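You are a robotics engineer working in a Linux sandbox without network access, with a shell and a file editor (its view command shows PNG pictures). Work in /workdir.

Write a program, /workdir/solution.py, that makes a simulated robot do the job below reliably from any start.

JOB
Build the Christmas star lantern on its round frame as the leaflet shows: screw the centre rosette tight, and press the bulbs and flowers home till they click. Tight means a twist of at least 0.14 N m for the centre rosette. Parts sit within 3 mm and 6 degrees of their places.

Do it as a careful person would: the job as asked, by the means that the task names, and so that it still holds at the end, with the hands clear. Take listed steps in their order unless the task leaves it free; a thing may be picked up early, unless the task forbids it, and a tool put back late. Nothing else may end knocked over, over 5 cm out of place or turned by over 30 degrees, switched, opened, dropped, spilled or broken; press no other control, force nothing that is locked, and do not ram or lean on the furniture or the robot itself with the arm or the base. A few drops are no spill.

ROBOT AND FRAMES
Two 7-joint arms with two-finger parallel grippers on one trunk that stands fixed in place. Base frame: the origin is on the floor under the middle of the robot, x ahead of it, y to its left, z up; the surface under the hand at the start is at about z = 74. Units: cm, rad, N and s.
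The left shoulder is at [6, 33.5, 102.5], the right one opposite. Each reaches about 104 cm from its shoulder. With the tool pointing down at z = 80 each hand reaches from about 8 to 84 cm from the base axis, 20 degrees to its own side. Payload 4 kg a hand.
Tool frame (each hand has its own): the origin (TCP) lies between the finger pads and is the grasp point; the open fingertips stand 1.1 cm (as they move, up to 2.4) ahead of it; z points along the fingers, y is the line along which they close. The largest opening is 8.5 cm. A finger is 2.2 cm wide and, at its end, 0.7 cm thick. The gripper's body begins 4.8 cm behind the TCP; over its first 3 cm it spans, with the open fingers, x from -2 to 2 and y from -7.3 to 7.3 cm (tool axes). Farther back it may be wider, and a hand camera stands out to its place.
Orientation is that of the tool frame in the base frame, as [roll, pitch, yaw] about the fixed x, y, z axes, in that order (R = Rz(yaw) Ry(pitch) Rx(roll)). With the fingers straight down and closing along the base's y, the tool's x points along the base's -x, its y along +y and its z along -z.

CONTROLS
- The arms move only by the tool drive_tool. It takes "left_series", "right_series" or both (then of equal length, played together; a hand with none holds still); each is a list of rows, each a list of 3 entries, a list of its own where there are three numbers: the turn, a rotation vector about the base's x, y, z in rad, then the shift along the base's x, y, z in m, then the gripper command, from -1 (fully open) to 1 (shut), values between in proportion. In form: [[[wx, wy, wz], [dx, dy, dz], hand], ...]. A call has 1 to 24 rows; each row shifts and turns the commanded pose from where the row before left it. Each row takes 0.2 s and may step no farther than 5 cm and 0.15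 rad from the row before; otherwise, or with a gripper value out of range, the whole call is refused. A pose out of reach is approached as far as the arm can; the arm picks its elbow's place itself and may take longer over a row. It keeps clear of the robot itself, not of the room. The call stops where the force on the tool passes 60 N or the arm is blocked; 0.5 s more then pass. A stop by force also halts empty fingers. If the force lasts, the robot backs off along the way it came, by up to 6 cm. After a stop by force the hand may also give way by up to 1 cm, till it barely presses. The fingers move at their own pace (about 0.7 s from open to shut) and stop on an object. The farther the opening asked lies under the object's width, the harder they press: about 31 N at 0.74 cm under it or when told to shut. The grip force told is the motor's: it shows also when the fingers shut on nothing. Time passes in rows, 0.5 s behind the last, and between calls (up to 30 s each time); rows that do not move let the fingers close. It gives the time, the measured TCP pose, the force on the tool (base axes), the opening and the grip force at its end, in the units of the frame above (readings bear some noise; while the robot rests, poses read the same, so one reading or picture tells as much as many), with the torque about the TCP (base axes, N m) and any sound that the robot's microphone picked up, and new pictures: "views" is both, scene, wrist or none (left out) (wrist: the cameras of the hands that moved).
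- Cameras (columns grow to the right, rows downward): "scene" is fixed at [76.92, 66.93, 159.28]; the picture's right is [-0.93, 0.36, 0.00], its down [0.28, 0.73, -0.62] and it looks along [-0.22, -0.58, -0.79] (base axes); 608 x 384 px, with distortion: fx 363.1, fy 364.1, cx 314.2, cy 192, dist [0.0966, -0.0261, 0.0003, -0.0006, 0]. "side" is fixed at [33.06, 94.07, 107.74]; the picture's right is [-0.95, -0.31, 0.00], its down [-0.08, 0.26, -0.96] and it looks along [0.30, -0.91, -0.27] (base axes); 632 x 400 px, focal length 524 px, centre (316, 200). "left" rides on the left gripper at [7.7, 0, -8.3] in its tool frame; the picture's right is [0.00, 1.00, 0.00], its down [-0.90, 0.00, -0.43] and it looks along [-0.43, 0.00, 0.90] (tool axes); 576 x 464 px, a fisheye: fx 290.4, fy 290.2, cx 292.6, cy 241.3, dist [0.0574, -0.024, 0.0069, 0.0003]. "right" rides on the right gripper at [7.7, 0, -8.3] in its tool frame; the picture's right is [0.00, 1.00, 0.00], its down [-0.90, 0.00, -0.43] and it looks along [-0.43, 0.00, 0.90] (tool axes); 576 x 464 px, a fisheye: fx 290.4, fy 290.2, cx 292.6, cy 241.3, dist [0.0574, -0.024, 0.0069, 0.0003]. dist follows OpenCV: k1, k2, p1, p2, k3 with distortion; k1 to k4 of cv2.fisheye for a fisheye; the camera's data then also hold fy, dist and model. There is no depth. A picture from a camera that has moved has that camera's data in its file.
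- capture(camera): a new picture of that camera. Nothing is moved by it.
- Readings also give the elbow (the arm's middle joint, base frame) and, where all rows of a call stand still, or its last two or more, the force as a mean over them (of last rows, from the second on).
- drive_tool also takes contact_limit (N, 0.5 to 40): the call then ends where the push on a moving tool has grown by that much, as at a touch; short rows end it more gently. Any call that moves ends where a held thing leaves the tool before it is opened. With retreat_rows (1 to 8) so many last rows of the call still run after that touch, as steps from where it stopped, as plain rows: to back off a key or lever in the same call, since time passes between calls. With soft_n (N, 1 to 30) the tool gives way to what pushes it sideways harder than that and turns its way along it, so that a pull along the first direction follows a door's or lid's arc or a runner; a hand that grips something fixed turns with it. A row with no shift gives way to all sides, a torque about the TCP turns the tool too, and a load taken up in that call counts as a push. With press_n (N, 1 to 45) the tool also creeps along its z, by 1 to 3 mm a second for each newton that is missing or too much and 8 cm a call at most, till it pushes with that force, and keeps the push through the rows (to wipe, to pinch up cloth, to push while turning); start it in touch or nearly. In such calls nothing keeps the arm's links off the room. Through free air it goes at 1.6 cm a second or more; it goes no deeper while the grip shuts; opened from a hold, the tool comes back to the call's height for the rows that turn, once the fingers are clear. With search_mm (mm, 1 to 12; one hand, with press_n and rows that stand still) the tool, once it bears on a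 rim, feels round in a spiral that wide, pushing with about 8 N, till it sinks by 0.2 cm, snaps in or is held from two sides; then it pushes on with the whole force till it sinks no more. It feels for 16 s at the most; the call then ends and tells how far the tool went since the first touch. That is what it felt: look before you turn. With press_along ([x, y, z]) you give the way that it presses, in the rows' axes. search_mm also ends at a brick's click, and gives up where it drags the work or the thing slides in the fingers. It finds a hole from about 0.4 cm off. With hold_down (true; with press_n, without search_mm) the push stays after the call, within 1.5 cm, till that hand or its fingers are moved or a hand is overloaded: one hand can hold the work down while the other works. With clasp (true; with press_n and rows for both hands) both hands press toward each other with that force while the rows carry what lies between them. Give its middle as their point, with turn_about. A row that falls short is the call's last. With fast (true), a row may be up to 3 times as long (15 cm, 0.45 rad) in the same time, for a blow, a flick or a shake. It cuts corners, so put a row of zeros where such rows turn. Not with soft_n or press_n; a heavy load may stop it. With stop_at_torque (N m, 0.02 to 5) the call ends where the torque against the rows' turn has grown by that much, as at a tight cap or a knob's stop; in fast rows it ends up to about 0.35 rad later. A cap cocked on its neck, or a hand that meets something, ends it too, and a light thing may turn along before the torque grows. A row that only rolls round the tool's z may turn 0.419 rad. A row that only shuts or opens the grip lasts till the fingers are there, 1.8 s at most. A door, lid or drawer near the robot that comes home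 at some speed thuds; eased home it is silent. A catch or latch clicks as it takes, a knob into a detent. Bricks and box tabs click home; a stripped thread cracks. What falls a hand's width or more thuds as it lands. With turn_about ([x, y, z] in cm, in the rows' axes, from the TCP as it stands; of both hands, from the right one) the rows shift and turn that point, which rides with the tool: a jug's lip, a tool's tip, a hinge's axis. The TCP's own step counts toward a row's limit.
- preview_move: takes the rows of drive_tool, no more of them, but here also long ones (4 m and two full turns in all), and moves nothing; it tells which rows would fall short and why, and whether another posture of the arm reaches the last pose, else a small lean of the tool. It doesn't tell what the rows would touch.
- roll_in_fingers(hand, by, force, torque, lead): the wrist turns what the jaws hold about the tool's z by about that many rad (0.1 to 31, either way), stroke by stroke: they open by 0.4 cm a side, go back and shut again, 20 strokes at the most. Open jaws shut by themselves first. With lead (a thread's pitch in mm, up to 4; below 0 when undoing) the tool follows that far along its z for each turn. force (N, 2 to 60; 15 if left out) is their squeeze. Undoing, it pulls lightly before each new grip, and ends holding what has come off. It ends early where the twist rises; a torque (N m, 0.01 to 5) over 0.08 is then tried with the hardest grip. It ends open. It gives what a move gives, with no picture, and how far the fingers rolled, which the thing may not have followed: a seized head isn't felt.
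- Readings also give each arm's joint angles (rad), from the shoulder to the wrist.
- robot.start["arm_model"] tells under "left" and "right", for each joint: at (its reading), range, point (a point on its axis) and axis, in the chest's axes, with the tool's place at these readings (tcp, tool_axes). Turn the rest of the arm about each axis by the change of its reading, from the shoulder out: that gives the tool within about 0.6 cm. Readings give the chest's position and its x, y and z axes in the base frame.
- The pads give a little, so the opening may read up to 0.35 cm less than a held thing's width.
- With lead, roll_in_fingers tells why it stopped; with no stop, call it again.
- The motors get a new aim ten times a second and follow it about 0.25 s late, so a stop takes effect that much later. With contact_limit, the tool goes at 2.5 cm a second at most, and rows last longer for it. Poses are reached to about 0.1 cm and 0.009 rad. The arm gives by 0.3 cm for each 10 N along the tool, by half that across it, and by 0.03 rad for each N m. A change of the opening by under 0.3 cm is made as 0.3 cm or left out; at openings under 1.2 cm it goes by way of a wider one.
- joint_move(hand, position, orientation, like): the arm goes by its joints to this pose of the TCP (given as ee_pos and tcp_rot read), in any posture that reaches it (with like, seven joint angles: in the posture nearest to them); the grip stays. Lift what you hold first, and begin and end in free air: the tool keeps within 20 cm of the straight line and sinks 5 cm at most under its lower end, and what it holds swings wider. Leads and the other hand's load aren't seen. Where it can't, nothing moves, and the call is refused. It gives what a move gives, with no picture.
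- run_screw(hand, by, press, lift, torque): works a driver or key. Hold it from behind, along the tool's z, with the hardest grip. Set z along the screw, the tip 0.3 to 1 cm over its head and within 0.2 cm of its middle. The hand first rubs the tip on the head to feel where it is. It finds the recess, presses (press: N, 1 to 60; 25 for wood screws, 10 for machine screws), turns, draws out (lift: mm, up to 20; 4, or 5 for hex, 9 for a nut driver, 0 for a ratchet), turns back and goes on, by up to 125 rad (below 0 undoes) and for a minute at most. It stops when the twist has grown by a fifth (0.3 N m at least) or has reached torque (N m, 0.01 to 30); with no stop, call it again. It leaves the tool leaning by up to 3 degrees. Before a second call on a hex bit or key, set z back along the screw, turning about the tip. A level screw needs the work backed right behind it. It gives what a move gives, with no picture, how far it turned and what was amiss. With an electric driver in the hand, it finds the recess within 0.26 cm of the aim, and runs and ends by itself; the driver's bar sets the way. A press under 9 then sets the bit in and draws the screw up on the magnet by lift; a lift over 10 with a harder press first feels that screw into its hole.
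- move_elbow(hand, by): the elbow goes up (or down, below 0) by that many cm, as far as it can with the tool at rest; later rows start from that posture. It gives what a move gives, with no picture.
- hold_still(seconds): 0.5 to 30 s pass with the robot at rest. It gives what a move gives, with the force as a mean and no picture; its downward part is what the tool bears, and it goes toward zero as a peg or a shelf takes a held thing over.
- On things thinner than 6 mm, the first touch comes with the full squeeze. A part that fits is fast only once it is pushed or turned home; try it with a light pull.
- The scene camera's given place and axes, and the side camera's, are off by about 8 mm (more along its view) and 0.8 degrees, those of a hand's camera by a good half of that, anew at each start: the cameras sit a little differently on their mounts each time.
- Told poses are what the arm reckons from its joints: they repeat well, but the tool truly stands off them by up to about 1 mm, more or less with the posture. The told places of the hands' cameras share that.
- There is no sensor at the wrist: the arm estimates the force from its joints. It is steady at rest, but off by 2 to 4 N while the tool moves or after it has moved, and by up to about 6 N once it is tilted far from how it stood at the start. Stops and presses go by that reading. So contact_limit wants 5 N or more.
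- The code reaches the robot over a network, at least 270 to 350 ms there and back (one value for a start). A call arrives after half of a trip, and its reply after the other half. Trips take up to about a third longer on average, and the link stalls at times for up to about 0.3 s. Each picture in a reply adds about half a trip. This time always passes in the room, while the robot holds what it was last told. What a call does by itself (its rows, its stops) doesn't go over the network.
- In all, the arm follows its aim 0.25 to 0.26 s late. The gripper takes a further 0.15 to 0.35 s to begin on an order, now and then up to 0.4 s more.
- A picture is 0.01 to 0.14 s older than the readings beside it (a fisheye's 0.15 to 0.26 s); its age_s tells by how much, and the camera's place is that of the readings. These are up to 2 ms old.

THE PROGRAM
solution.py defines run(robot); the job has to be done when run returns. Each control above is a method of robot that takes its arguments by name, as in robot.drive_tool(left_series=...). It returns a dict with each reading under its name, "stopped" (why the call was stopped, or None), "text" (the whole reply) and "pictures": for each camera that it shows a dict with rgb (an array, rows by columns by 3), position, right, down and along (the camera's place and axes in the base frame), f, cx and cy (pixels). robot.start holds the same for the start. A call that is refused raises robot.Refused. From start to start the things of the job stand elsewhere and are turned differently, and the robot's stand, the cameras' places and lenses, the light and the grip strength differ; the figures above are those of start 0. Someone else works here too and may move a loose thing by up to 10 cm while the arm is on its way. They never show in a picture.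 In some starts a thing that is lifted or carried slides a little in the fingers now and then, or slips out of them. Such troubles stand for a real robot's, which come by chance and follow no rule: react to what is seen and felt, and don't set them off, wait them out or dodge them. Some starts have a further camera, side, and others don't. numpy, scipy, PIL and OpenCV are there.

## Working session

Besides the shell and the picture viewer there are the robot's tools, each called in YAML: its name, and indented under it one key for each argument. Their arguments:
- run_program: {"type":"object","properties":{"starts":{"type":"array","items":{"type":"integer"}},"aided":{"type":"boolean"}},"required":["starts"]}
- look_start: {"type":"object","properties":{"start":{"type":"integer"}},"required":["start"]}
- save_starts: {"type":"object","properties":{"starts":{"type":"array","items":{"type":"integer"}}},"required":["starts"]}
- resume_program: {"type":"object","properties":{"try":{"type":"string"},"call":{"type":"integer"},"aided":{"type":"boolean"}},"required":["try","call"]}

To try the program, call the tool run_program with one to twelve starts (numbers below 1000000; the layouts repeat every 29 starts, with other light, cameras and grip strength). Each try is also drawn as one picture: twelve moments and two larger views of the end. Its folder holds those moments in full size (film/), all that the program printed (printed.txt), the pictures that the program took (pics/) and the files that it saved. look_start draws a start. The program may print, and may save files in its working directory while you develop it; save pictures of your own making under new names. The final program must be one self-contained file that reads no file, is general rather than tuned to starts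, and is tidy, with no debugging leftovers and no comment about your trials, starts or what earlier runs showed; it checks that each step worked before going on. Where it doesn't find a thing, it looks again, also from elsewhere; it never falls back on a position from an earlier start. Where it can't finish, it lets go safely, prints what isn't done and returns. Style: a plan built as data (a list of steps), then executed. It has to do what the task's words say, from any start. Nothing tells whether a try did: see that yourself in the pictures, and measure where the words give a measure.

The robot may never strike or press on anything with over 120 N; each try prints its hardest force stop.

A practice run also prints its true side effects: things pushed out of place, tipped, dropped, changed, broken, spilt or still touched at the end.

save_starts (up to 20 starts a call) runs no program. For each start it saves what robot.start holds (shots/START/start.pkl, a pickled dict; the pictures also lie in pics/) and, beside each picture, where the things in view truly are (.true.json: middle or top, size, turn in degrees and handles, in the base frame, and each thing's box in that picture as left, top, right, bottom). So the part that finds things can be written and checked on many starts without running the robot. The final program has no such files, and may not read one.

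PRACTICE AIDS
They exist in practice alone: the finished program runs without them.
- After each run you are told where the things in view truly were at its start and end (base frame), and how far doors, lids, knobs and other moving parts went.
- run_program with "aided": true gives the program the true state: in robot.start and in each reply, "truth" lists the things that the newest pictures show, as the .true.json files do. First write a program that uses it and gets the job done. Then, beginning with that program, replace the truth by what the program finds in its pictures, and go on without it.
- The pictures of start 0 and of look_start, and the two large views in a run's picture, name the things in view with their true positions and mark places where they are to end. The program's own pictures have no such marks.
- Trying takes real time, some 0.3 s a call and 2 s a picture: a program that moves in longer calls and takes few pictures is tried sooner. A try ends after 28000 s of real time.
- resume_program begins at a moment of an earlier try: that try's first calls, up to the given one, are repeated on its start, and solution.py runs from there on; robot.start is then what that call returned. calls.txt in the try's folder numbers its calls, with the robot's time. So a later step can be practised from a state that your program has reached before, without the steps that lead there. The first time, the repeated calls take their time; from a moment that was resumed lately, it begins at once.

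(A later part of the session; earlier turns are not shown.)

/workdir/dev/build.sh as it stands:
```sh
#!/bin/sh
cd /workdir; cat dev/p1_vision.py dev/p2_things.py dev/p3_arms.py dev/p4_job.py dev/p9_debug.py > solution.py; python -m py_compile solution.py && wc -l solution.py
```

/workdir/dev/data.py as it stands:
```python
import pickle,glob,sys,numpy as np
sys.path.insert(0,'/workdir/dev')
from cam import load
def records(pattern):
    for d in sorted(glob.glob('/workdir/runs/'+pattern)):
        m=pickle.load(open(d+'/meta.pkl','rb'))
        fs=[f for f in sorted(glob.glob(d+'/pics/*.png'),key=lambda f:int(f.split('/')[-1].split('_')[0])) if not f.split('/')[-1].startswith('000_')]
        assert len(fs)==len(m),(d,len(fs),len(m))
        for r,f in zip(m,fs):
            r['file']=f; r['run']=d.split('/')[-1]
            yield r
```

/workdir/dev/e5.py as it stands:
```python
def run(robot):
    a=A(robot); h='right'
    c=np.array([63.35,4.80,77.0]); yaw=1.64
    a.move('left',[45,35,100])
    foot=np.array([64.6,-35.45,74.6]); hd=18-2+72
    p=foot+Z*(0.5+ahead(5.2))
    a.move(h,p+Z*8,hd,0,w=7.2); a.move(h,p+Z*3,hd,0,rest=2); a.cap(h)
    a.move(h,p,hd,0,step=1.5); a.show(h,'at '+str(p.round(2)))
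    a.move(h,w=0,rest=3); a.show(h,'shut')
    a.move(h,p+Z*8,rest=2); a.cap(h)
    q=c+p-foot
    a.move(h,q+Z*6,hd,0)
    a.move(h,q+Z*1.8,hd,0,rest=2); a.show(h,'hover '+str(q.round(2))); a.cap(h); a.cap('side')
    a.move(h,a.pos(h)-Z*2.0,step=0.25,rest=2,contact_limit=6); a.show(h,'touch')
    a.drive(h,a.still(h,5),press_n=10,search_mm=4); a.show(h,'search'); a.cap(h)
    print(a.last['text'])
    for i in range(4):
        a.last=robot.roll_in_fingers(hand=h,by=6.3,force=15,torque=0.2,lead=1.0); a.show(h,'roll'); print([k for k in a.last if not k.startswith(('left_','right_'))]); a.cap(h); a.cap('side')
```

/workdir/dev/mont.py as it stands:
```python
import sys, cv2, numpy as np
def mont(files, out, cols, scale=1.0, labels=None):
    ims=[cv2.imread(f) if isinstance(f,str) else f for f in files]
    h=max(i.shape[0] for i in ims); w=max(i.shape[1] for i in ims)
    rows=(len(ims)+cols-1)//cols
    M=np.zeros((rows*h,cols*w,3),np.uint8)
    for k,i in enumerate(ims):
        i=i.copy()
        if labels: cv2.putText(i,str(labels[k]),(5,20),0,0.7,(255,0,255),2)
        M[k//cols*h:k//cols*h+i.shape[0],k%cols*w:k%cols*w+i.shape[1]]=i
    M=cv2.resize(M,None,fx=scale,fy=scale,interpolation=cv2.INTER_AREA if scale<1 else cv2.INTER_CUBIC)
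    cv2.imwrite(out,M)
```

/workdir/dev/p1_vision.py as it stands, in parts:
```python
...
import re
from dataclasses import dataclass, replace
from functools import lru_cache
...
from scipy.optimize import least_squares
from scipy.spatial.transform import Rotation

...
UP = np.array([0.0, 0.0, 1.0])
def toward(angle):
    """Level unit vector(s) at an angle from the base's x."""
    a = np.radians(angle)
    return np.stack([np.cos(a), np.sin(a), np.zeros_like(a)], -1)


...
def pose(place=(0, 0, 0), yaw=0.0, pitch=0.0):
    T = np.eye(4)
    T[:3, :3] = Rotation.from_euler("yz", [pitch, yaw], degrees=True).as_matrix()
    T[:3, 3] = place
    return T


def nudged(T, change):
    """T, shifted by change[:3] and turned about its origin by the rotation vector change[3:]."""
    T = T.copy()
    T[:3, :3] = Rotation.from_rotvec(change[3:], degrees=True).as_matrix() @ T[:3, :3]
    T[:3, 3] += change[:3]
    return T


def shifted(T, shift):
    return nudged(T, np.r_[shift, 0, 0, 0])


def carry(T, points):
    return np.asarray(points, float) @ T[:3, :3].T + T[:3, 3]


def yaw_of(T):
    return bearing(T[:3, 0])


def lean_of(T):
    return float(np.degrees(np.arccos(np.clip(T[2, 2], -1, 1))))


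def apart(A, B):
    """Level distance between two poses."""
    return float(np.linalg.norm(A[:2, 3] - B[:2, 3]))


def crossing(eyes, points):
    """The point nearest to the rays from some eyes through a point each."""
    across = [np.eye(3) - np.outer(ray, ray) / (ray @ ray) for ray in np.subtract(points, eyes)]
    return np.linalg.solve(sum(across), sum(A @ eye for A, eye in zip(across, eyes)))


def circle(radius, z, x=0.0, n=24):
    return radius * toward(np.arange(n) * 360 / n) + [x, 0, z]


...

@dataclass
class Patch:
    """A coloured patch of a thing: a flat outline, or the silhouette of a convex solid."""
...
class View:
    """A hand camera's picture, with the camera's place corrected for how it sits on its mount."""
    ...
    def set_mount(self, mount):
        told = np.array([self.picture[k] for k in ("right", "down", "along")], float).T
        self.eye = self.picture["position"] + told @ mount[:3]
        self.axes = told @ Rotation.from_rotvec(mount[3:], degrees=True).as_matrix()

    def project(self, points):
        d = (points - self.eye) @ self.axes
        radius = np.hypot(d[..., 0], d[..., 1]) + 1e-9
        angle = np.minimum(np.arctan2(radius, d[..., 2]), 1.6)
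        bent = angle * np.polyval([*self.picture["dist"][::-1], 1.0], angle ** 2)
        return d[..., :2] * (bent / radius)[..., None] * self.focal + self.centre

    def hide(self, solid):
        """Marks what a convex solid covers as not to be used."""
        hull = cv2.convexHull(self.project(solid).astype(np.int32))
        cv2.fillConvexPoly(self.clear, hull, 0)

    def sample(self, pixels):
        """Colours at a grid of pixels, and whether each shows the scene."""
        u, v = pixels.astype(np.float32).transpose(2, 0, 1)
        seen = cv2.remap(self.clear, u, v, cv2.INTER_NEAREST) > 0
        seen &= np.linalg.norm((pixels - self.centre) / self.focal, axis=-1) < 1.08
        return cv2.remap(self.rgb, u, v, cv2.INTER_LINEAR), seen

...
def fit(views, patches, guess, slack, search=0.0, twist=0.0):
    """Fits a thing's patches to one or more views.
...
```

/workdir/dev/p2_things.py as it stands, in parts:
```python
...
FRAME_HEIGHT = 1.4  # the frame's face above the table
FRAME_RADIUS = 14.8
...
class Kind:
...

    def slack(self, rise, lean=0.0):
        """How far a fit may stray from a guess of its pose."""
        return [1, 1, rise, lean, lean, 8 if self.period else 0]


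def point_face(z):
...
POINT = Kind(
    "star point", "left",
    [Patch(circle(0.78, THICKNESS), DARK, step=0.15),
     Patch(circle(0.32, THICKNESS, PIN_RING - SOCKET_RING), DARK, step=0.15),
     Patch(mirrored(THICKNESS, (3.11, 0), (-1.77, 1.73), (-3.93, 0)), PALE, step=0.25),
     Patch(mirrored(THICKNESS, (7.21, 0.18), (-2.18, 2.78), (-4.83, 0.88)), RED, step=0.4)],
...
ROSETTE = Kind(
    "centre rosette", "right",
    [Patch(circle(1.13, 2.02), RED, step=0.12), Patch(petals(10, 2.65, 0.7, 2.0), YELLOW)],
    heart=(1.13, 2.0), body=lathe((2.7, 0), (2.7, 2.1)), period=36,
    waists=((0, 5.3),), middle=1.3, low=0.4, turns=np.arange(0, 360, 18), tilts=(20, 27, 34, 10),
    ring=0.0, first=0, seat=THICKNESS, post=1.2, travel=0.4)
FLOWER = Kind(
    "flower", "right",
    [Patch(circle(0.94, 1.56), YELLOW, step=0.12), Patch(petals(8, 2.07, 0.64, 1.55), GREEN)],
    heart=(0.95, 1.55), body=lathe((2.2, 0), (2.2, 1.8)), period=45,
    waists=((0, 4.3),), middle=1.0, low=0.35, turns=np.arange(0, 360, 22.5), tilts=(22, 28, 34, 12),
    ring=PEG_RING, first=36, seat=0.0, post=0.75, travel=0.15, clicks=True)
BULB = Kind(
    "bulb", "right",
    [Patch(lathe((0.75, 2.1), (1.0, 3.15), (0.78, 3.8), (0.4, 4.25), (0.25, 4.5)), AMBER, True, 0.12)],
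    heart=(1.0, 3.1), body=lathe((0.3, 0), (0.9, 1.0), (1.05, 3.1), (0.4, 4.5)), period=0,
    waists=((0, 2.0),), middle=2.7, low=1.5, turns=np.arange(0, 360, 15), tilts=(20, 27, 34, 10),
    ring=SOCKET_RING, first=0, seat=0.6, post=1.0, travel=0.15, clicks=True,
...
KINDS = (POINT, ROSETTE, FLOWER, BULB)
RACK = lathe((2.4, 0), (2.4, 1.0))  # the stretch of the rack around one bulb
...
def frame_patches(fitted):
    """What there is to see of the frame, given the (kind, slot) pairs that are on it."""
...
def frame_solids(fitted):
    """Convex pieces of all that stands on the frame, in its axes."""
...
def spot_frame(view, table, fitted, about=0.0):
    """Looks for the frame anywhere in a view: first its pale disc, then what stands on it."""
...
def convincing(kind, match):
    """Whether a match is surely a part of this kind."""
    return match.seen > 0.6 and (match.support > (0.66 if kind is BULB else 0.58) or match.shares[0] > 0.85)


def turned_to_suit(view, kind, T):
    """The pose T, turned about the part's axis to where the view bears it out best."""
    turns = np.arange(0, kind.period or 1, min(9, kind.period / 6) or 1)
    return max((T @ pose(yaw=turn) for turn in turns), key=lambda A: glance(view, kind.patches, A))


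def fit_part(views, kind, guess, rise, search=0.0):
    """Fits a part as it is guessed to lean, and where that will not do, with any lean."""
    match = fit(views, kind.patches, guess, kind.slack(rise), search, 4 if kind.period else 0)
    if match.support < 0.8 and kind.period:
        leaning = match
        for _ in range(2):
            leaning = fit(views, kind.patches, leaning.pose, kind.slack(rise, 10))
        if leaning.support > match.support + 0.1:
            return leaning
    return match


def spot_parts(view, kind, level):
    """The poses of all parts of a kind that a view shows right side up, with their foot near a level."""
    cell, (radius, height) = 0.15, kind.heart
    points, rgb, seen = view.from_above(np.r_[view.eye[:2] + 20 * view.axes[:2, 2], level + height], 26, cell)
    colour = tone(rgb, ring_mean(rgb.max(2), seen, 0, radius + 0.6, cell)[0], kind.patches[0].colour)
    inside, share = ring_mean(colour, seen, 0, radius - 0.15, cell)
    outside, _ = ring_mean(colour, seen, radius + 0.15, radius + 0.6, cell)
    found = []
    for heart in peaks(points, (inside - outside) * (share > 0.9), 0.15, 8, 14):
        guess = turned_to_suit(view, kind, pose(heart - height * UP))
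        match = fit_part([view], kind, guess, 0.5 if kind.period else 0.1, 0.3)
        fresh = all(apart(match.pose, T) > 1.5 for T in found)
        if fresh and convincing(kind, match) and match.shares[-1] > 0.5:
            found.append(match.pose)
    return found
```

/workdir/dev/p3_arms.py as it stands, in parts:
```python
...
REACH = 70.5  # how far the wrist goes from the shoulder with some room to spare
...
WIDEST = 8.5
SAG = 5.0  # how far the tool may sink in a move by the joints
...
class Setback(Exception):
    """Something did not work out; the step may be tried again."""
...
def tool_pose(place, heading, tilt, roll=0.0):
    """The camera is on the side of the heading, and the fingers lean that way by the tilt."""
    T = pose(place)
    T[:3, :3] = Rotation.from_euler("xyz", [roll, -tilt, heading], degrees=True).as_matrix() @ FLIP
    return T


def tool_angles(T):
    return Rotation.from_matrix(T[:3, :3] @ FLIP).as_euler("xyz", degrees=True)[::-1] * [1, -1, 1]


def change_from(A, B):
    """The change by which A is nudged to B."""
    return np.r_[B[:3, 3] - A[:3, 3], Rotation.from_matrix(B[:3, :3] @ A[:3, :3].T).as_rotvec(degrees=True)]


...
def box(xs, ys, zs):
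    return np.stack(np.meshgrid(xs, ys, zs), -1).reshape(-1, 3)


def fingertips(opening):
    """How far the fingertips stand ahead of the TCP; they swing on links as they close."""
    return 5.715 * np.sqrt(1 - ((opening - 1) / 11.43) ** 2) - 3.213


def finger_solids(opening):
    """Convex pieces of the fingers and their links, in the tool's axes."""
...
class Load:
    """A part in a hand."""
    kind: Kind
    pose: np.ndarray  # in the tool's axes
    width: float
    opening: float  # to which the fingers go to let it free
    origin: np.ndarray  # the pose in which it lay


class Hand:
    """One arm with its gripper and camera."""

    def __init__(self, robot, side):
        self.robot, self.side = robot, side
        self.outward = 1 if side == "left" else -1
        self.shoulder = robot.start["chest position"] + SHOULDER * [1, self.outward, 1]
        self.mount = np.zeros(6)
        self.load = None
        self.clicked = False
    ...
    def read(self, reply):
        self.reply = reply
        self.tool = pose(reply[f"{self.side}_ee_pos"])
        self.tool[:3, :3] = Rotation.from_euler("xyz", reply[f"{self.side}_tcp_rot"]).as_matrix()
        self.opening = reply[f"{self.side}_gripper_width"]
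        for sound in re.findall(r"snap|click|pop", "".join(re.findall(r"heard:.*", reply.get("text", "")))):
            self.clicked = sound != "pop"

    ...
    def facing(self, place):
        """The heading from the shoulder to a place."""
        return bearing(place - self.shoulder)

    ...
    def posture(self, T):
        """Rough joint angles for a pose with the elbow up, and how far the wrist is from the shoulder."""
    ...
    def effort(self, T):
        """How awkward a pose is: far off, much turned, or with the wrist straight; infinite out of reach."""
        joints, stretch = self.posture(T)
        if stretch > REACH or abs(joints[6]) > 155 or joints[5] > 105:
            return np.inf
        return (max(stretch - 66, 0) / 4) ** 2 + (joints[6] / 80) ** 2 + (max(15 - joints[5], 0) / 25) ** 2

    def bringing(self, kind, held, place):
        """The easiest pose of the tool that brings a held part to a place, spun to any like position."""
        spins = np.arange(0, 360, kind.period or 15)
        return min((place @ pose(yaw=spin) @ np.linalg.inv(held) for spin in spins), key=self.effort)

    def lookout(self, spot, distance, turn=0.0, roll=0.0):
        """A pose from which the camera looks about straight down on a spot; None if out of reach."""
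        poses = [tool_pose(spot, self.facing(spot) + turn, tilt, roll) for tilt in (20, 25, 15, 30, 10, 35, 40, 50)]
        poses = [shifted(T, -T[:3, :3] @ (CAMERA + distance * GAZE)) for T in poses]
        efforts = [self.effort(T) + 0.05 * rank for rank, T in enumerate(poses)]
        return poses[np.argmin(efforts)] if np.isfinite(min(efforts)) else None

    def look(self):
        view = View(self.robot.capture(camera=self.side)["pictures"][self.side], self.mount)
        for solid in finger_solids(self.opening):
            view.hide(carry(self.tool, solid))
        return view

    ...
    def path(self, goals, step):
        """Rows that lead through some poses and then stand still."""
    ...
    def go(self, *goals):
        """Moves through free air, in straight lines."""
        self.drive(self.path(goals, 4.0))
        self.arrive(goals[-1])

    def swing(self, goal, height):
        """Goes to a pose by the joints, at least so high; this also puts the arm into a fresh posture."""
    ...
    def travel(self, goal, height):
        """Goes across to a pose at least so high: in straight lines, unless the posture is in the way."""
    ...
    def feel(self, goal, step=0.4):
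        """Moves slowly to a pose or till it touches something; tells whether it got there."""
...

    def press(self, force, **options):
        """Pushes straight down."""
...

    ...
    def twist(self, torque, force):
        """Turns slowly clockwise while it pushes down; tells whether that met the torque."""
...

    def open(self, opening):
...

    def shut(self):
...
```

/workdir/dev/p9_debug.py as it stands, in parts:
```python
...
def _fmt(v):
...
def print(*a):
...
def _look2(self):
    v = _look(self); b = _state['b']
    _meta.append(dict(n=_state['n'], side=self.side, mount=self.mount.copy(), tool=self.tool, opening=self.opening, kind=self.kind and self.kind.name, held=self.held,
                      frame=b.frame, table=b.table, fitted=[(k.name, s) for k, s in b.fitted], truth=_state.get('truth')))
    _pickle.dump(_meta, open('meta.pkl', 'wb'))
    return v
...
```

```bash
cd /workdir; python - <<'E'
s=open('dev/p2_things.py').read()
a=s.index('def fit_part'); b=s.index('def spot_parts')
s=s[:a]+'''def fit_part(views, kind, guess, level, search=0.0):
    """Fits a part in any pose near a guess. One that comes out about upright, or with its foot
    near the given level, is taken to be exactly so."""
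    turn = 8 if kind.period else 0
    rise = 0.6 if kind.period or len(views) > 1 else 0  # one view of a bulb does not tell its height
    match = fit(views, kind.patches, guess, [1, 1, rise, turn, turn, turn], search, turn / 2)
    if match.support < 0.3:
        return match
    T, lean = fit(views, kind.patches, match.pose, [1, 1, rise, turn, turn, turn]).pose, turn
    if lean_of(T) < 6.5:
        heart = kind.heart[1] * UP
        T, lean = pose(carry(T, heart) - heart, yaw_of(T)), 0
        if abs(T[2, 3] - level) < 0.3:
            T[2, 3], rise = level, 0
    return fit(views, kind.patches, T, [1, 1, rise, lean, lean, turn])


'''+s[b:]
s=s.replace("match = fit_part([view], kind, guess, 0.5 if kind.period else 0.1, 0.3)","match = fit_part([view], kind, guess, level, 0.3)")
s=s.replace('''
    def slack(self, rise, lean=0.0):
        """How far a fit may stray from a guess of its pose."""
        return [1, 1, rise, lean, lean, 8 if self.period else 0]
''','')
open('dev/p2_things.py','w').write(s)
s=open('dev/p3_arms.py').read()
s=s.replace("    origin: np.ndarray  # the pose in which it lay\n","")
s=s.replace('''        joints, stretch = self.posture(T)
        if stretch > REACH or abs(joints[6]) > 155 or joints[5] > 105:
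            return np.inf
        return (max(stretch - 66, 0) / 4) ** 2 + (joints[6] / 80) ** 2 + (max(15 - joints[5], 0) / 25) ** 2
''','''        joints, stretch = self.posture(T)
        _, tilt, roll = tool_angles(T)
        if stretch > REACH or abs(joints[6]) > 155 or joints[5] > 105 or tilt < -15:
            return np.inf
        return np.sum(np.square([max(stretch - 66, 0) / 4, joints[6] / 80, max(15 - joints[5], 0) / 25, roll / 15]))
''')
s=s.replace('''class Hand:
''','''class Hand:
''')
s=s.replace('''@dataclass
class Load:''','''def finger_points(opening):
    """Points all over the lower parts of the fingers, in the tool's axes."""
    half, tip = opening / 2, fingertips(opening)
    layers = ((0, 0.85), (1.3, 1.05), (2.7, 1.3), (4.0, 2.7))
    return np.vstack([box([-1.1, -0.4, 0.4, 1.1], [-half - thick, -half, half, half + thick], tip - back)
                      for back, thick in layers])


@dataclass
class Load:''')
open('dev/p3_arms.py','w').write(s)
s=open('dev/p1_vision.py').read()
s=s.replace('from dataclasses import','from collections import Counter\nfrom contextlib import suppress\nfrom dataclasses import')
s=s.replace('from scipy.spatial.transform','from scipy.spatial import ConvexHull\nfrom scipy.spatial.transform')
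open('dev/p1_vision.py','w').write(s)
E
cat > dev/p4_job.py <<'E'


# ---------------------------------------------------------------- ways to take a part

SPARES = (1.4, 0.8)  # how much wider than a part the fingers open around it, the best first
DETOUR = 7.0  # the cost of setting a part aside to take it anew


@dataclass
class Grip:
    """One way to hold a part."""
    tool: np.ndarray  # in the part's axes
    width: float
    opening: float
    cost: float


@dataclass
class Choice:
    """A part, what stands around it, the grip for it, and where it must be set aside first, if so."""
    cost: float
    part: np.ndarray = None
    around: list = None
    grip: Grip = None
    aside: np.ndarray = None


def gripping(kind, waist, turn, tilt):
    """The tool's pose in the axes of a part that it holds."""
    (x, width), lean = waist, np.radians(tilt)
    T = tool_pose([x, 0, kind.middle], turn, tilt)
    beyond = (kind.middle - kind.low - 1.1 * abs(np.sin(lean))) / np.cos(lean)
    return shifted(T, (beyond - fingertips(width)) * T[:3, 2])


@lru_cache(maxsize=None)
def grips(kind):
    """All ways to hold a part, the best first."""
    return sorted((Grip(gripping(kind, waist, turn, tilt), waist[1], waist[1] + spare, 0.8 * i + 0.4 * j + k)
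                   for i, waist in enumerate(kind.waists) for j, tilt in enumerate(kind.tilts)
                   for k, spare in enumerate(SPARES) for turn in kind.turns), key=lambda grip: grip.cost)


def footprint(solid):
    """The sides of a convex solid as seen from above, and its top."""
    return ConvexHull(solid[:, :2]).equations, solid[:, 2].max()


def crowding(points, around):
    """A cost for how near some points, coming straight down, get to the footprints around."""
    gaps = [np.max(points[:, :2] @ sides[:, :2].T + sides[:, 2], 1)[points[:, 2] < top + 0.1] for sides, top in around]
    gap = np.min(np.hstack(gaps), initial=0.5)
    return 8 * (0.5 - gap) + 10 * (gap < 0.1)


def same_fingers(A, B):
    """Whether two poses of the tool put the fingers in about the same places."""
    return apart(A, B) < 0.8 and abs(A[:3, 1] @ B[:3, 1]) > 0.94


# ---------------------------------------------------------------- the job

TABLE = 74.0  # a first guess; the pictures refine it
SNUG = 0.07  # N m at which the rosette has come down, and the loose frame does not yet turn along
TWIST = 0.3  # N m to which it is then tightened, well over the 0.14 that counts as tight
HOLD = 14  # N with which the frame is held against the table meanwhile
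PITCH = 1.0  # mm
ATTEMPTS = 6

# Sights of the frame that tell how a camera sits on its mount: distance, turn, roll.
SIGHTS = ((25, 0, 30), (23, 55, 0), (25, 0, -30), (23, -55, 0))
# Where a hand looks for parts: cm ahead of the frame and out to its own side.
LOOKOUTS = ((-2, 30), (0, 0), (8, 32), (-14, 30), (-2, 46), (0, 15), (-20, 5), (12, 12))


class Builder:
    """Knows where the frame is and what is on it, and does the steps of the plan."""

    def __init__(self, robot):
        self.robot = robot
        self.hands = {side: Hand(robot, side) for side in ("left", "right")}
        self.frame = None
        self.table = TABLE
        self.fitted = set()  # (kind, slot) pairs
        self.tries = Counter()  # how often a part has been brought to each such seat
        self.vacated = {kind: [] for kind in KINDS}  # the poses in which the taken parts stood
        self.blocked = []  # poses of the tool on the way to which the fingers met something
        self.lead = None  # where to look first for a part that has gone astray

    # ---- the hands

    def park(self, hand):
        if not hand.parked:
            hand.swing(tool_pose([38, 42 * hand.outward, self.table + 24], 15 * hand.outward, 0), self.table + 16)
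            hand.parked = True

    def use(self, side):
        """One hand works at a time; the other waits at its own side."""
        self.park(self.hands["right" if side == "left" else "left"])
        return self.hands[side]

    def loaded(self):
        return next((hand for hand in self.hands.values() if hand.load), None)

    def look_at(self, hand, spot, *sight):
        T = hand.lookout(np.asarray(spot, float), *sight)
        if T is None:
            return None
        tallest = self.table + (6.5 if self.tries[BULB, 0] else 5.3)
        hand.swing(T, tallest + 2.5 + SAG + (3 if hand.load else 0))
        return hand.look()

    # ---- the frame

    def find_frame(self, hand):
        """Looks for the frame from where it was last seen, and then from all along the table."""
        spots = [(60, y * hand.outward, self.table) for y in (10, -10, 30)]
        about = 0.0
        if self.frame is not None:
            spots, about = [self.frame[:3, 3]] + spots, yaw_of(self.frame)
        for spot in spots:
            view = self.look_at(hand, spot, 32)
            if view and hand.load:
                view.hide(carry(hand.part, hand.load.kind.body))
            match = view and spot_frame(view, self.table, self.fitted, about)
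            if match:
                self.frame = match.pose
                note("frame", self.frame, support=match.support)
                return view
        raise Setback("the frame was not found")

    def follow_frame(self, hand, view):
        """Refits the frame to a close view. If it is not about where it was, it is looked for."""
        match = view and fit([view], frame_patches(self.fitted), self.frame, [1, 1, 0.1, 0, 0, 3], 0.8, 2)
        match and note("follow", match.pose, support=match.support, seen=match.seen, moved=change_from(self.frame, match.pose))  #D
        if not match or match.support < 0.5 or match.seen < 0.15:
            self.find_frame(hand)
            raise Setback("the frame was not where it had been")
        self.frame = shifted(match.pose, (self.table + FRAME_HEIGHT - match.pose[2, 3]) * UP)

    def calibrate(self, side):
        """Finds how a hand's camera sits on its mount, from sights of the frame all round."""
        hand = self.use(side)
        patches = frame_patches(self.fitted)
        views = [self.find_frame(hand)] + [self.look_at(hand, self.frame[:3, 3], *sight) for sight in SIGHTS]
        views = [view for view in views if view]

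        def misfit(values):
            frame, misses = nudged(self.frame, values[6:] * [1, 1, 1, 0, 0, 1]), []
            for view, (points, pixels, normals) in marks:
                view.set_mount(values[:6])
                misses.append(np.sum((view.project(carry(frame, points)) - pixels) * normals, 1))
            return np.hstack([*misses, values * np.repeat([2.0, 0.1], 6)])

        for search in (1.6, 0.3, 0.0):
            matches = [fit([view], patches, self.frame, [1, 1, 1, 1, 1, 2], search, 2) for view in views]
            marks = [(view, match.marks) for view, match in zip(views, matches) if match.support > 0.55]
            if len(marks) < 4:
                raise Setback("the frame was not seen well enough")
            solved = least_squares(misfit, np.r_[hand.mount, np.zeros(6)], loss="soft_l1", f_scale=0.5)
            error = np.median(np.abs(misfit(solved.x)))
            if error > 1.0:
                raise Setback("the sights of the frame do not agree")
            hand.mount, self.frame = solved.x[:6], nudged(self.frame, solved.x[6:] * [1, 1, 1, 0, 0, 1])
            for view in views:
                view.set_mount(hand.mount)
        note("calibrate", self.frame, mount=hand.mount, error=error, support=[m.support for m in matches])
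        self.table = self.frame[2, 3] - FRAME_HEIGHT

    def seat(self, kind, slot):
        return self.frame @ kind.place(slot)

    # ---- finding and taking a part

    def loose_parts(self, view):
        """The kind and pose of each loose part in a view, beside the frame or dropped on it."""
        for kind, slot in self.fitted:
            view.hide(carry(self.seat(kind, slot), circle(*kind.heart)))
        loose = []
        for kind in KINDS:
            parts = [T for T in spot_parts(view, kind, self.table + kind.stands)
                     if apart(T, self.frame) > FRAME_RADIUS]
            if kind is not BULB:
                known = parts + [self.seat(kind, slot) for fitted, slot in self.fitted if fitted is kind]
                parts += [T for T in spot_parts(view, kind, self.table + FRAME_HEIGHT + 0.5)
                          if apart(T, self.frame) < FRAME_RADIUS + 1 and all(apart(T, A) > 1.5 for A in known)]
            for part in parts:
                view.hide(carry(part, circle(*kind.heart)))
                loose.append((kind, part))
        return loose

    def around(self, loose):
        """The footprints of all that stands on the frame and of some loose parts."""
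        solids = [carry(self.frame, solid) for solid in frame_solids(self.fitted)]
        solids += [carry(part, kind.body) for kind, part in loose]
        solids += [carry(part, RACK) for kind, part in loose if kind is BULB]
        return [footprint(solid) for solid in solids]

    def choose(self, hand, kind, slot, part, around):
        """The best way to take a part and bring it to its seat, or else to a free place."""
        goals = [(0.0, self.seat(kind, slot), None)]
        goals += [(DETOUR, place, place) for place in self.vacated[kind]
                  if apart(place, part) > 4 and not crowding(carry(place, kind.body), around)]
        best = Choice(np.inf)
        for grip in grips(kind):
            tool, fingers = part @ grip.tool, finger_points(grip.opening)
            cost = grip.cost + hand.effort(tool) + 6 * sum(same_fingers(tool, T) for T in self.blocked)
            if cost < best.cost:
                cost += crowding(carry(tool, fingers), around)
            for extra, place, aside in goals:
                if cost + extra < best.cost:
                    there = hand.bringing(kind, np.linalg.inv(grip.tool), place)
                    total = cost + extra + hand.effort(there) + crowding(carry(there, fingers), around)
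                    if total < best.cost:
                        best = Choice(total, part, around, grip, aside)
        return best

    def search(self, kind, slot):
        """Looks for loose parts of a kind, from one place after another; gives a hand and its choice."""
        for side in sorted(self.hands, key=lambda name: name != kind.hand):
            hand = self.use(side)
            spots = [self.frame[:3, 3] + [ahead, out * hand.outward, 0] for ahead, out in LOOKOUTS]
            for spot in spots if self.lead is None else [self.lead] + spots:
                view = self.look_at(hand, [*spot[:2], self.table], 26)
                loose = self.loose_parts(view) if view else []
                choices = [self.choose(hand, kind, slot, part, self.around(loose[:k] + loose[k + 1:]))
                           for k, (found, part) in enumerate(loose) if found is kind]
                note("spotted " + " ".join(f"{k.name[:6]}{_fmt(T[:3, 3])}l{lean_of(T):.0f}" for k, T in loose if k is kind), cost=[c.cost for c in choices], others=len(loose) - len(choices))
                choices = [choice for choice in choices if choice.grip]
                if choices:
                    # A part that has dropped onto the frame is in the way there, so it comes first.
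                    return hand, min(choices, key=lambda c: (apart(c.part, self.frame) > FRAME_RADIUS, c.cost))
                self.lead = next((part[:3, 3] for found, part in loose if found is kind), self.lead)
        raise Setback(f"no loose {kind.name} was found within reach")

    def measure(self, hand, kind, part, grip):
        """Looks at a part from two sides on the way down to it, and gives its exact pose."""
        views, hearts, level = [], [], self.table + kind.stands
        for _ in range(2):
            tool = part @ grip.tool
            heading = tool_angles(tool)[0]
            if views:
                above = shifted(tool, 4.5 * UP - 1.5 * toward(heading))
                hand.go(shifted(above, 2.5 * UP), above)
            else:
                beside = [shifted(tool, 7 * UP + 9.5 * toward(heading + turn)) for turn in (180, 130, -130)]
                hand.travel(min(beside, key=hand.effort), self.table + 10)
            views.append(hand.look())
            match = fit_part(views[-1:], kind, part, level, 1.2)
            note("near", match.pose, support=match.support, seen=match.seen, shares=match.shares)
            if not convincing(kind, match):
                raise Setback(f"the {kind.name} is no longer where it was seen")
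            part = match.pose
            hearts.append(carry(part, kind.heart[1] * UP))
        heart = crossing([view.eye for view in views], hearts)
        note("crossed", shifted(part, heart - hearts[-1]), over_level=heart[2] - kind.heart[1] - level)
        return fit_part(views, kind, shifted(part, heart - hearts[-1]), level).pose

    def take(self, kind, slot):
        hand, choice = self.search(kind, slot)
        self.lead = choice.part[:3, 3]
        hand.asked = choice.grip.opening
        part = self.measure(hand, kind, choice.part, choice.grip)
        choice = self.choose(hand, kind, slot, part, choice.around)
        if not choice.grip:
            raise Setback(f"the {kind.name} is out of reach")
        grip = choice.grip
        goal, hand.asked = part @ grip.tool, grip.opening
        hand.travel(shifted(goal, 3 * UP), goal[2, 3] + 4.5)
        if not hand.feel(goal, 0.5) and hand.tool[2, 3] > goal[2, 3] + 0.4:
            self.blocked.append(goal)
            raise Setback(f"something is in the fingers' way at the {kind.name}")
        held = np.linalg.inv(hand.tool) @ part
        hand.shut()
        note("shut", part, opening=hand.opening, width=grip.width, cost=choice.cost, off=change_from(goal, hand.tool)[:3], tilt=tool_angles(goal))
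        if abs(hand.opening - grip.width) > 0.7:
            raise Setback(f"the fingers missed the {kind.name}")
        hand.load, self.lead = Load(kind, held, grip.width, grip.opening), None
        if apart(part, self.frame) > FRAME_RADIUS + 3 and lean_of(part) < 1:
            self.vacated[kind].append(part)
        hand.rise(self.table + kind.carried - part[2, 3])
        if choice.aside is not None:
            self.set_down(hand, choice.aside)
            raise Setback(f"the {kind.name} was hemmed in, and is now set aside")
        return hand

    def set_down(self, hand, place):
        """Puts the held part on a place where one of its kind has stood."""
        kind = hand.load.kind
        goal = hand.bringing(kind, hand.load.pose, place)
        hand.travel(shifted(goal, 2.5 * UP), goal[2, 3] + self.table + kind.carried - place[2, 3])
        hand.feel(shifted(goal, -0.3 * UP))
        if kind is BULB and hand.tool[2, 3] > goal[2, 3] + 0.3:
            hand.press(9, search_mm=8)
        self.vacated[kind] = [T for T in self.vacated[kind] if apart(T, place) > 4]
        self.lead = place[:3, 3]
        self.let_go(hand)

    def let_go(self, hand):
        behind = shifted(hand.tool, 7 * UP - 5 * toward(tool_angles(hand.tool)[0]))
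        hand.open(hand.load.opening)
        hand.rise(7)
        hand.go(behind)

    # ---- fitting it

    def follow_held(self, hand, view):
        """Refits the held part, which may have slid in the fingers, and then masks it in the view."""
        load = hand.load
        between_pads = np.ptp(load.kind.body[:, 1]) < load.width + 0.5
        match = fit_part([View(view.picture, hand.mount) if between_pads else view],
                         load.kind, hand.part, hand.part[2, 3], 0.8)
        note("held", match.pose, support=match.support, seen=match.seen, shares=match.shares, moved=change_from(hand.part, match.pose), opening=hand.opening)
        if convincing(load.kind, match):
            load.pose = np.linalg.inv(hand.tool) @ match.pose
        view.hide(carry(hand.part, load.kind.body))

    def insert(self, hand, slot):
        """Brings the held part onto its seat, and presses it there if it is one that clicks."""
        load, kind = hand.load, hand.load.kind
        seat = self.seat(kind, slot)
        spin = np.linalg.inv(seat) @ hand.bringing(kind, load.pose, seat) @ load.pose

        def over(height):
            return shifted(self.seat(kind, slot) @ spin, height * UP) @ np.linalg.inv(load.pose)

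        def gap():
            return hand.part[2, 3] - seat[2, 3]

        high = self.table + kind.carried - seat[2, 3]
        hand.travel(shifted(over(high), -6 * toward(tool_angles(over(high))[0])), over(high)[2, 3])
        view = hand.look()
        self.follow_held(hand, view)
        self.follow_frame(hand, view)
        hand.go(over(high), over(kind.post + 1.1))
        view = hand.look()
        self.follow_held(hand, view)
        self.follow_frame(hand, view)
        hand.go(over(kind.post + 0.9))
        self.tries[kind, slot] += 1
        span = min(1 + 3 * self.tries[kind, slot], 9)
        hand.clicked = False
        hand.feel(over(-0.25), 0.25)
        note("felt", hand.part, gap=gap(), hand=hand)
        if gap() > kind.travel + 0.15:
            hand.press(9, search_mm=span)
            note("searched", hand.part, gap=gap(), hand=hand)
        if not kind.clicks:
            if gap() > kind.travel + 0.4:
                raise Setback(f"the {kind.name} did not find its seat")
            return
        for force, manner in ((18, {"soft_n": 3}), (25, {"soft_n": 3}), (9, {"search_mm": span + 2}),
                              (32, {"soft_n": 3})):
            if not hand.clicked:
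                hand.press(force, **manner)
                note("pressed", hand.part, gap=gap(), hand=hand)
        if not hand.clicked and gap() > 0.05:
            raise Setback(f"the {kind.name} did not find its seat")

    def sits(self, view, kind, slot):
        """Whether a view shows a part flat on its seat. The list of fitted parts is kept to that."""
        seat = self.seat(kind, slot)
        match = fit_part([view], kind, seat if kind is POINT else turned_to_suit(view, kind, seat), seat[2, 3], 0.3)
        note("sits", match.pose, support=match.support, seen=match.seen, shares=match.shares, off=change_from(seat, match.pose)[:3])
        flat = lean_of(match.pose) < 8 and match.pose[2, 3] - seat[2, 3] < kind.travel + 0.45
        if convincing(kind, match) and flat and apart(match.pose, seat) < 0.3:
            self.fitted.add((kind, slot))
            return True
        self.fitted.discard((kind, slot))
        return False

    def looks_seated(self, kind, slot):
        hand = self.use(kind.hand)
        view = self.look_at(hand, (self.seat(kind, slot)[:3, 3] + self.frame[:3, 3]) / 2, 21)
        self.follow_frame(hand, view)
        return self.sits(view, kind, slot)

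    def push_home(self, kind, slot):
        """Presses a part that stands on its seat with the shut fingertips."""
        top = carry(self.seat(kind, slot), kind.body[:, 2].max() * UP)
        ways = [(hand, tilt, tool_pose(top, hand.facing(top), tilt))
                for hand in self.hands.values() for tilt in (0, 7, 14, 21)]
        ways = [(hand, tilt, shifted(T, -fingertips(0) * T[:3, 2])) for hand, tilt, T in ways]
        hand, _, goal = min(ways, key=lambda way: way[0].effort(way[2]) + way[1] / 14 + 2 * way[0].parked)
        self.use(hand.side).shut()
        hand.travel(shifted(goal, 2.5 * UP), self.table + 12)
        hand.clicked = False
        hand.feel(shifted(goal, -0.3 * UP), 0.25)
        for force in (18, 25, 32):
            if not hand.clicked:
                hand.press(force)
                note("pushed", hand.tool, gap=hand.tool[2, 3] - goal[2, 3], hand=hand)
        home = hand.clicked or abs(hand.tool[2, 3] - goal[2, 3]) < 0.35
        hand.rise(8)
        hand.open(WIDEST)
        if not home:
            raise Setback(f"the {kind.name} did not go home")

    def mount(self, kind, slot):
        """Takes a part and fits it. After a setback it goes on from where things stand."""
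        hand, tries = self.loaded(), self.tries[kind, slot]
        if hand and tries == 2 and kind is not BULB and self.vacated[kind]:
            self.set_down(hand, self.vacated[kind][-1])
            hand = None
        elif not hand and tries and self.looks_seated(kind, slot):
            return self.push_home(kind, slot) if kind.clicks else None
        hand = hand or self.take(kind, slot)
        self.insert(hand, slot)
        self.let_go(hand)
        view = hand.look()
        self.fitted.add((kind, slot))
        self.follow_frame(hand, view)
        if not self.sits(view, kind, slot):
            self.lead = self.seat(kind, slot)[:3, 3]
            raise Setback(f"the {kind.name} does not sit right")
        if kind.clicks and not hand.clicked:
            self.push_home(kind, slot)

    def inspect(self, side, *kinds):
        """Looks over the fitted parts of some kinds, and fits anew what has come off."""
        hand = self.loaded() or self.use(side)
        if not hand.load:
            hand.open(WIDEST)
        view = self.look_at(hand, self.frame[:3, 3], 25)
        self.follow_frame(hand, view)
        for kind, slot in [seat for seat in self.tries if seat[0] in kinds and not self.sits(view, *seat)]:
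            self.lead = self.seat(kind, slot)[:3, 3]
            self.mount(kind, slot)

    def tighten(self):
        """Screws the rosette down with whichever hand can stand upright over it."""
        def upright(hand):
            turn = hand.facing(self.frame[:3, 3]) - yaw_of(self.frame)
            return shifted(self.seat(ROSETTE, 0) @ gripping(ROSETTE, ROSETTE.waists[0], turn, 0), 0.25 * UP)

        side = min(self.hands.values(), key=lambda hand: hand.effort(upright(hand))).side
        self.inspect(side, ROSETTE)
        hand = self.use(side)
        hand.asked = opening = ROSETTE.waists[0][1] + 1.7
        hand.travel(shifted(upright(hand), 3 * UP), self.table + 10)
        if not hand.feel(upright(hand), 0.5):
            raise Setback("something is in the fingers' way at the rosette")
        for _ in range(9):
            snug = hand.roll(SNUG, PITCH)
            note("roll", hand.tool, hand=hand)
            if snug:
                hand.shut()
                hand.press(HOLD, soft_n=3)
                tight = hand.twist(TWIST, HOLD) and hand.twist(TWIST, HOLD)
                note("twist", hand.tool, hand=hand, M=hand.reply[hand.side + "_moment"])
                hand.open(opening)
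                if tight:
                    hand.rise(8)
                    return
        raise Setback("the rosette does not tighten")

    def put_back(self):
        hand = self.loaded()
        if hand:
            kind = hand.load.kind
            free = pose([self.frame[0, 3] - FRAME_RADIUS - 4, 20 * hand.outward, self.table], yaw_of(hand.part))
            self.set_down(hand, self.vacated[kind][-1] if self.vacated[kind] else free)

    def clear_hands(self):
        for hand in self.hands.values():
            self.park(hand)

    # ---- when things go wrong

    def recover(self, setback):
        """Gets the hands back into free air."""
        for hand in self.hands.values():
            if isinstance(setback, Slip) and hand.load:
                self.lead = hand.part[:3, 3]
                hand.open(hand.load.opening)
            elif not hand.load and hand.asked == 0:
                hand.open(hand.opening + SPARES[0])
            if not hand.parked:
                hand.rise(max(self.table + 12 - hand.tool[2, 3], 0))

    def attempt(self, title, action, *arguments):
        """Does a step, several times if need be; tells whether it got done."""
        for _ in range(ATTEMPTS):
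            try:
                action(self, *arguments)
            except (Setback, self.robot.Refused) as setback:
                print(f"{title}: {setback}")
                with suppress(Setback, self.robot.Refused):
                    self.recover(setback)
                if "no loose" in str(setback) and _ > 0: return False  #D
            else:
                print("done:", title)
                return True
        return False


PLAN = [
    ("set the left camera", Builder.calibrate, "left"),
    ("set the right camera", Builder.calibrate, "right"),
    *[(f"lay star point {slot + 1}", Builder.mount, POINT, slot) for slot in range(5)],
    ("check the star", Builder.inspect, "left", POINT),
    ("set the rosette on its stud", Builder.mount, ROSETTE, 0),
    ("screw the rosette tight", Builder.tighten),
    *[(f"press flower {slot + 1} home", Builder.mount, FLOWER, slot) for slot in range(5)],
    *[(f"press bulb {slot + 1} home", Builder.mount, BULB, slot) for slot in range(5)],
    ("check the lantern", Builder.inspect, "right", ROSETTE, FLOWER, BULB),
    ("take the hands away", Builder.clear_hands),
]


def run(robot):
    builder = Builder(robot)
    for number, step in enumerate(PLAN):
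        if not builder.attempt(*step):
            builder.attempt("put back what is held", Builder.put_back)
            builder.attempt(*PLAN[-1])
            print("not done:", "; ".join(title for title, *_ in PLAN[number:]))
            return
E
python - <<'E'
s=open('/workdir/dev/p9_debug.py').read()
s=s.replace("kind=self.kind and self.kind.name, held=self.held","kind=self.load and self.load.kind.name, held=self.load and self.load.pose")
open('/workdir/dev/p9_debug.py','w').write(s)
E
sh dev/build.sh
cat > dev/t_loose.py <<'E'
import sys,time; sys.path.insert(0,'dev'); sys.path.insert(0,'.')
from data import *
src=''.join(open(f'/workdir/dev/{n}.py').read() for n in ('p1_vision','p2_things','p3_arms','p4_job'))
exec(src)
def note(*a,**k): pass
K={k.name:k for k in KINDS}
NAME={'star point':'point','flower':'flower','bulb':'bulb'}
CTR={'star point':[1.19,0,0.8],'flower':[0,0,0.9],'bulb':[0,0,2.25]}
def builder(r):
    b=Builder.__new__(Builder); b.frame=r['frame']; b.table=r['table']; b.fitted={(K[k],s) for k,s in r['fitted']}; b.vacated={k:[] for k in KINDS}; b.blocked=[]
    return b
def view(r):
    v=View(load(r['file']),r['mount'])
    for s in finger_solids(r['opening']): v.hide(carry(r['tool'],s))
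    return v
if __name__=='__main__':
  E={k:[] for k in NAME}; t0=time.time(); n=0
  for r in records(sys.argv[1]):
    if r['kind'] or r['n']<24 or r['tool'][2,3]<88: continue
    b=builder(r); v=view(r); L=b.loose_parts(v); n+=1
    used=set()
    for k,T in L:
        if k is ROSETTE:
            if abs(T[2,3]-74.65)>0.3 or lean_of(T)>1: print(r['run'],r['n'],'rosette',T[:3,3].round(2),lean_of(T))
            continue
        c=carry(T,CTR[k.name]); c_=[(np.linalg.norm(t['centre']-c),i) for i,t in enumerate(r['truth']) if NAME[k.name] in t['name']]
        d,i=min(c_,default=(99,0))
        if d>0.8 or lean_of(T)>1: print(r['run'],r['n'],'FALSE' if d>1.5 else 'off',k.name,c.round(1),round(d,2),round(lean_of(T)))
        else: E[k.name].append(c-r['truth'][i]['centre'])
        if d<1.5: used.add(i)
    v=view(r)
    for i,t in enumerate(r['truth']):
        if i not in used and any(x in t['name'] for x in NAME.values()) and np.linalg.norm(np.array(t['centre'][:2])-b.frame[:2,3])>15:
            c=np.array(t['centre']); ring=c+circle(3,0); ok=v.sample(v.project(ring)[None])[1].all()
            if ok and np.linalg.norm(c[:2]-v.eye[:2])<20: print(r['run'],r['n'],'MISS',t['name'],c)
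  print(n,'views',(time.time()-t0)/n,'s each')
  for k,e in E.items(): e=np.array(e); print(k,len(e),e.mean(0).round(2),e.std(0).round(2))
E
python dev/t_loose.py '022*'
```

```text
1327 solution.py
022_start10 133 rosette [ 56.89 -27.57  75.21] 0.0
022_start10 133 MISS shell flower [ 48.6 -11.1  75.5]
022_start11 133 rosette [ 56.95 -30.44  75.06] 0.0
022_start6 133 rosette [ 58.41 -39.03  74.99] 8.537736462515939e-07
022_start6 233 rosette [ 48.92 -38.14  73.13] 8.984036119958247
022_start6 283 FALSE bulb [ 83.1 -10.3  77.1] 18.46 0
022_start7 140 rosette [ 57.4  -33.59  73.  ] 10.552973868264887
022_start7 140 MISS shell flower [ 57.4 -33.4  75.5]
022_start7 183 rosette [ 57.36 -33.54  73.01] 10.153538759829939
022_start7 205 rosette [ 57.48 -33.52  73.08] 11.506876517443972
022_start8 133 MISS shell flower [ 56.4 -11.1  75.5]
022_start8 245 MISS shell flower [ 56.4 -11.1  75.5]
022_start8 249 FALSE bulb [87.9 -0.4 77.1] 15.91 0
022_start8 339 rosette [59.44  2.52 76.21] 33.33538629745348
88 views 3.056924432516098 s each
star point 105 [-0.04 -0.06  0.07] [0.11 0.1  0.03]
flower 78 [-0.08 -0.03  0.09] [0.07 0.07 0.1 ]
bulb 216 [-0.08 -0.04  0.11] [0.09 0.07 0.03]
```

```bash
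cd /workdir; cat > dev/t_x.py <<'E'
import sys; sys.path.insert(0,'dev')
from t_loose import *
from mont import mont
ims=[]
for r in records('022*'):
    for run,n,p in (('022_start6',283,[83.1,-10.3,77.9]),('022_start8',249,[87.9,-0.4,77.9]),('022_start8',133,[56.4,-11.1,76.2])):
        if r['run']==run and r['n']==n:
            v=view(r); im=cv2.imread(r['file']); cv2.circle(im,tuple(np.int32(v.project(np.array(p)))),22,(255,0,255),1); ims.append(im)
mont(ims,'dev/m1.png',3)
E
python dev/t_x.py
```

```text
(no output)
```

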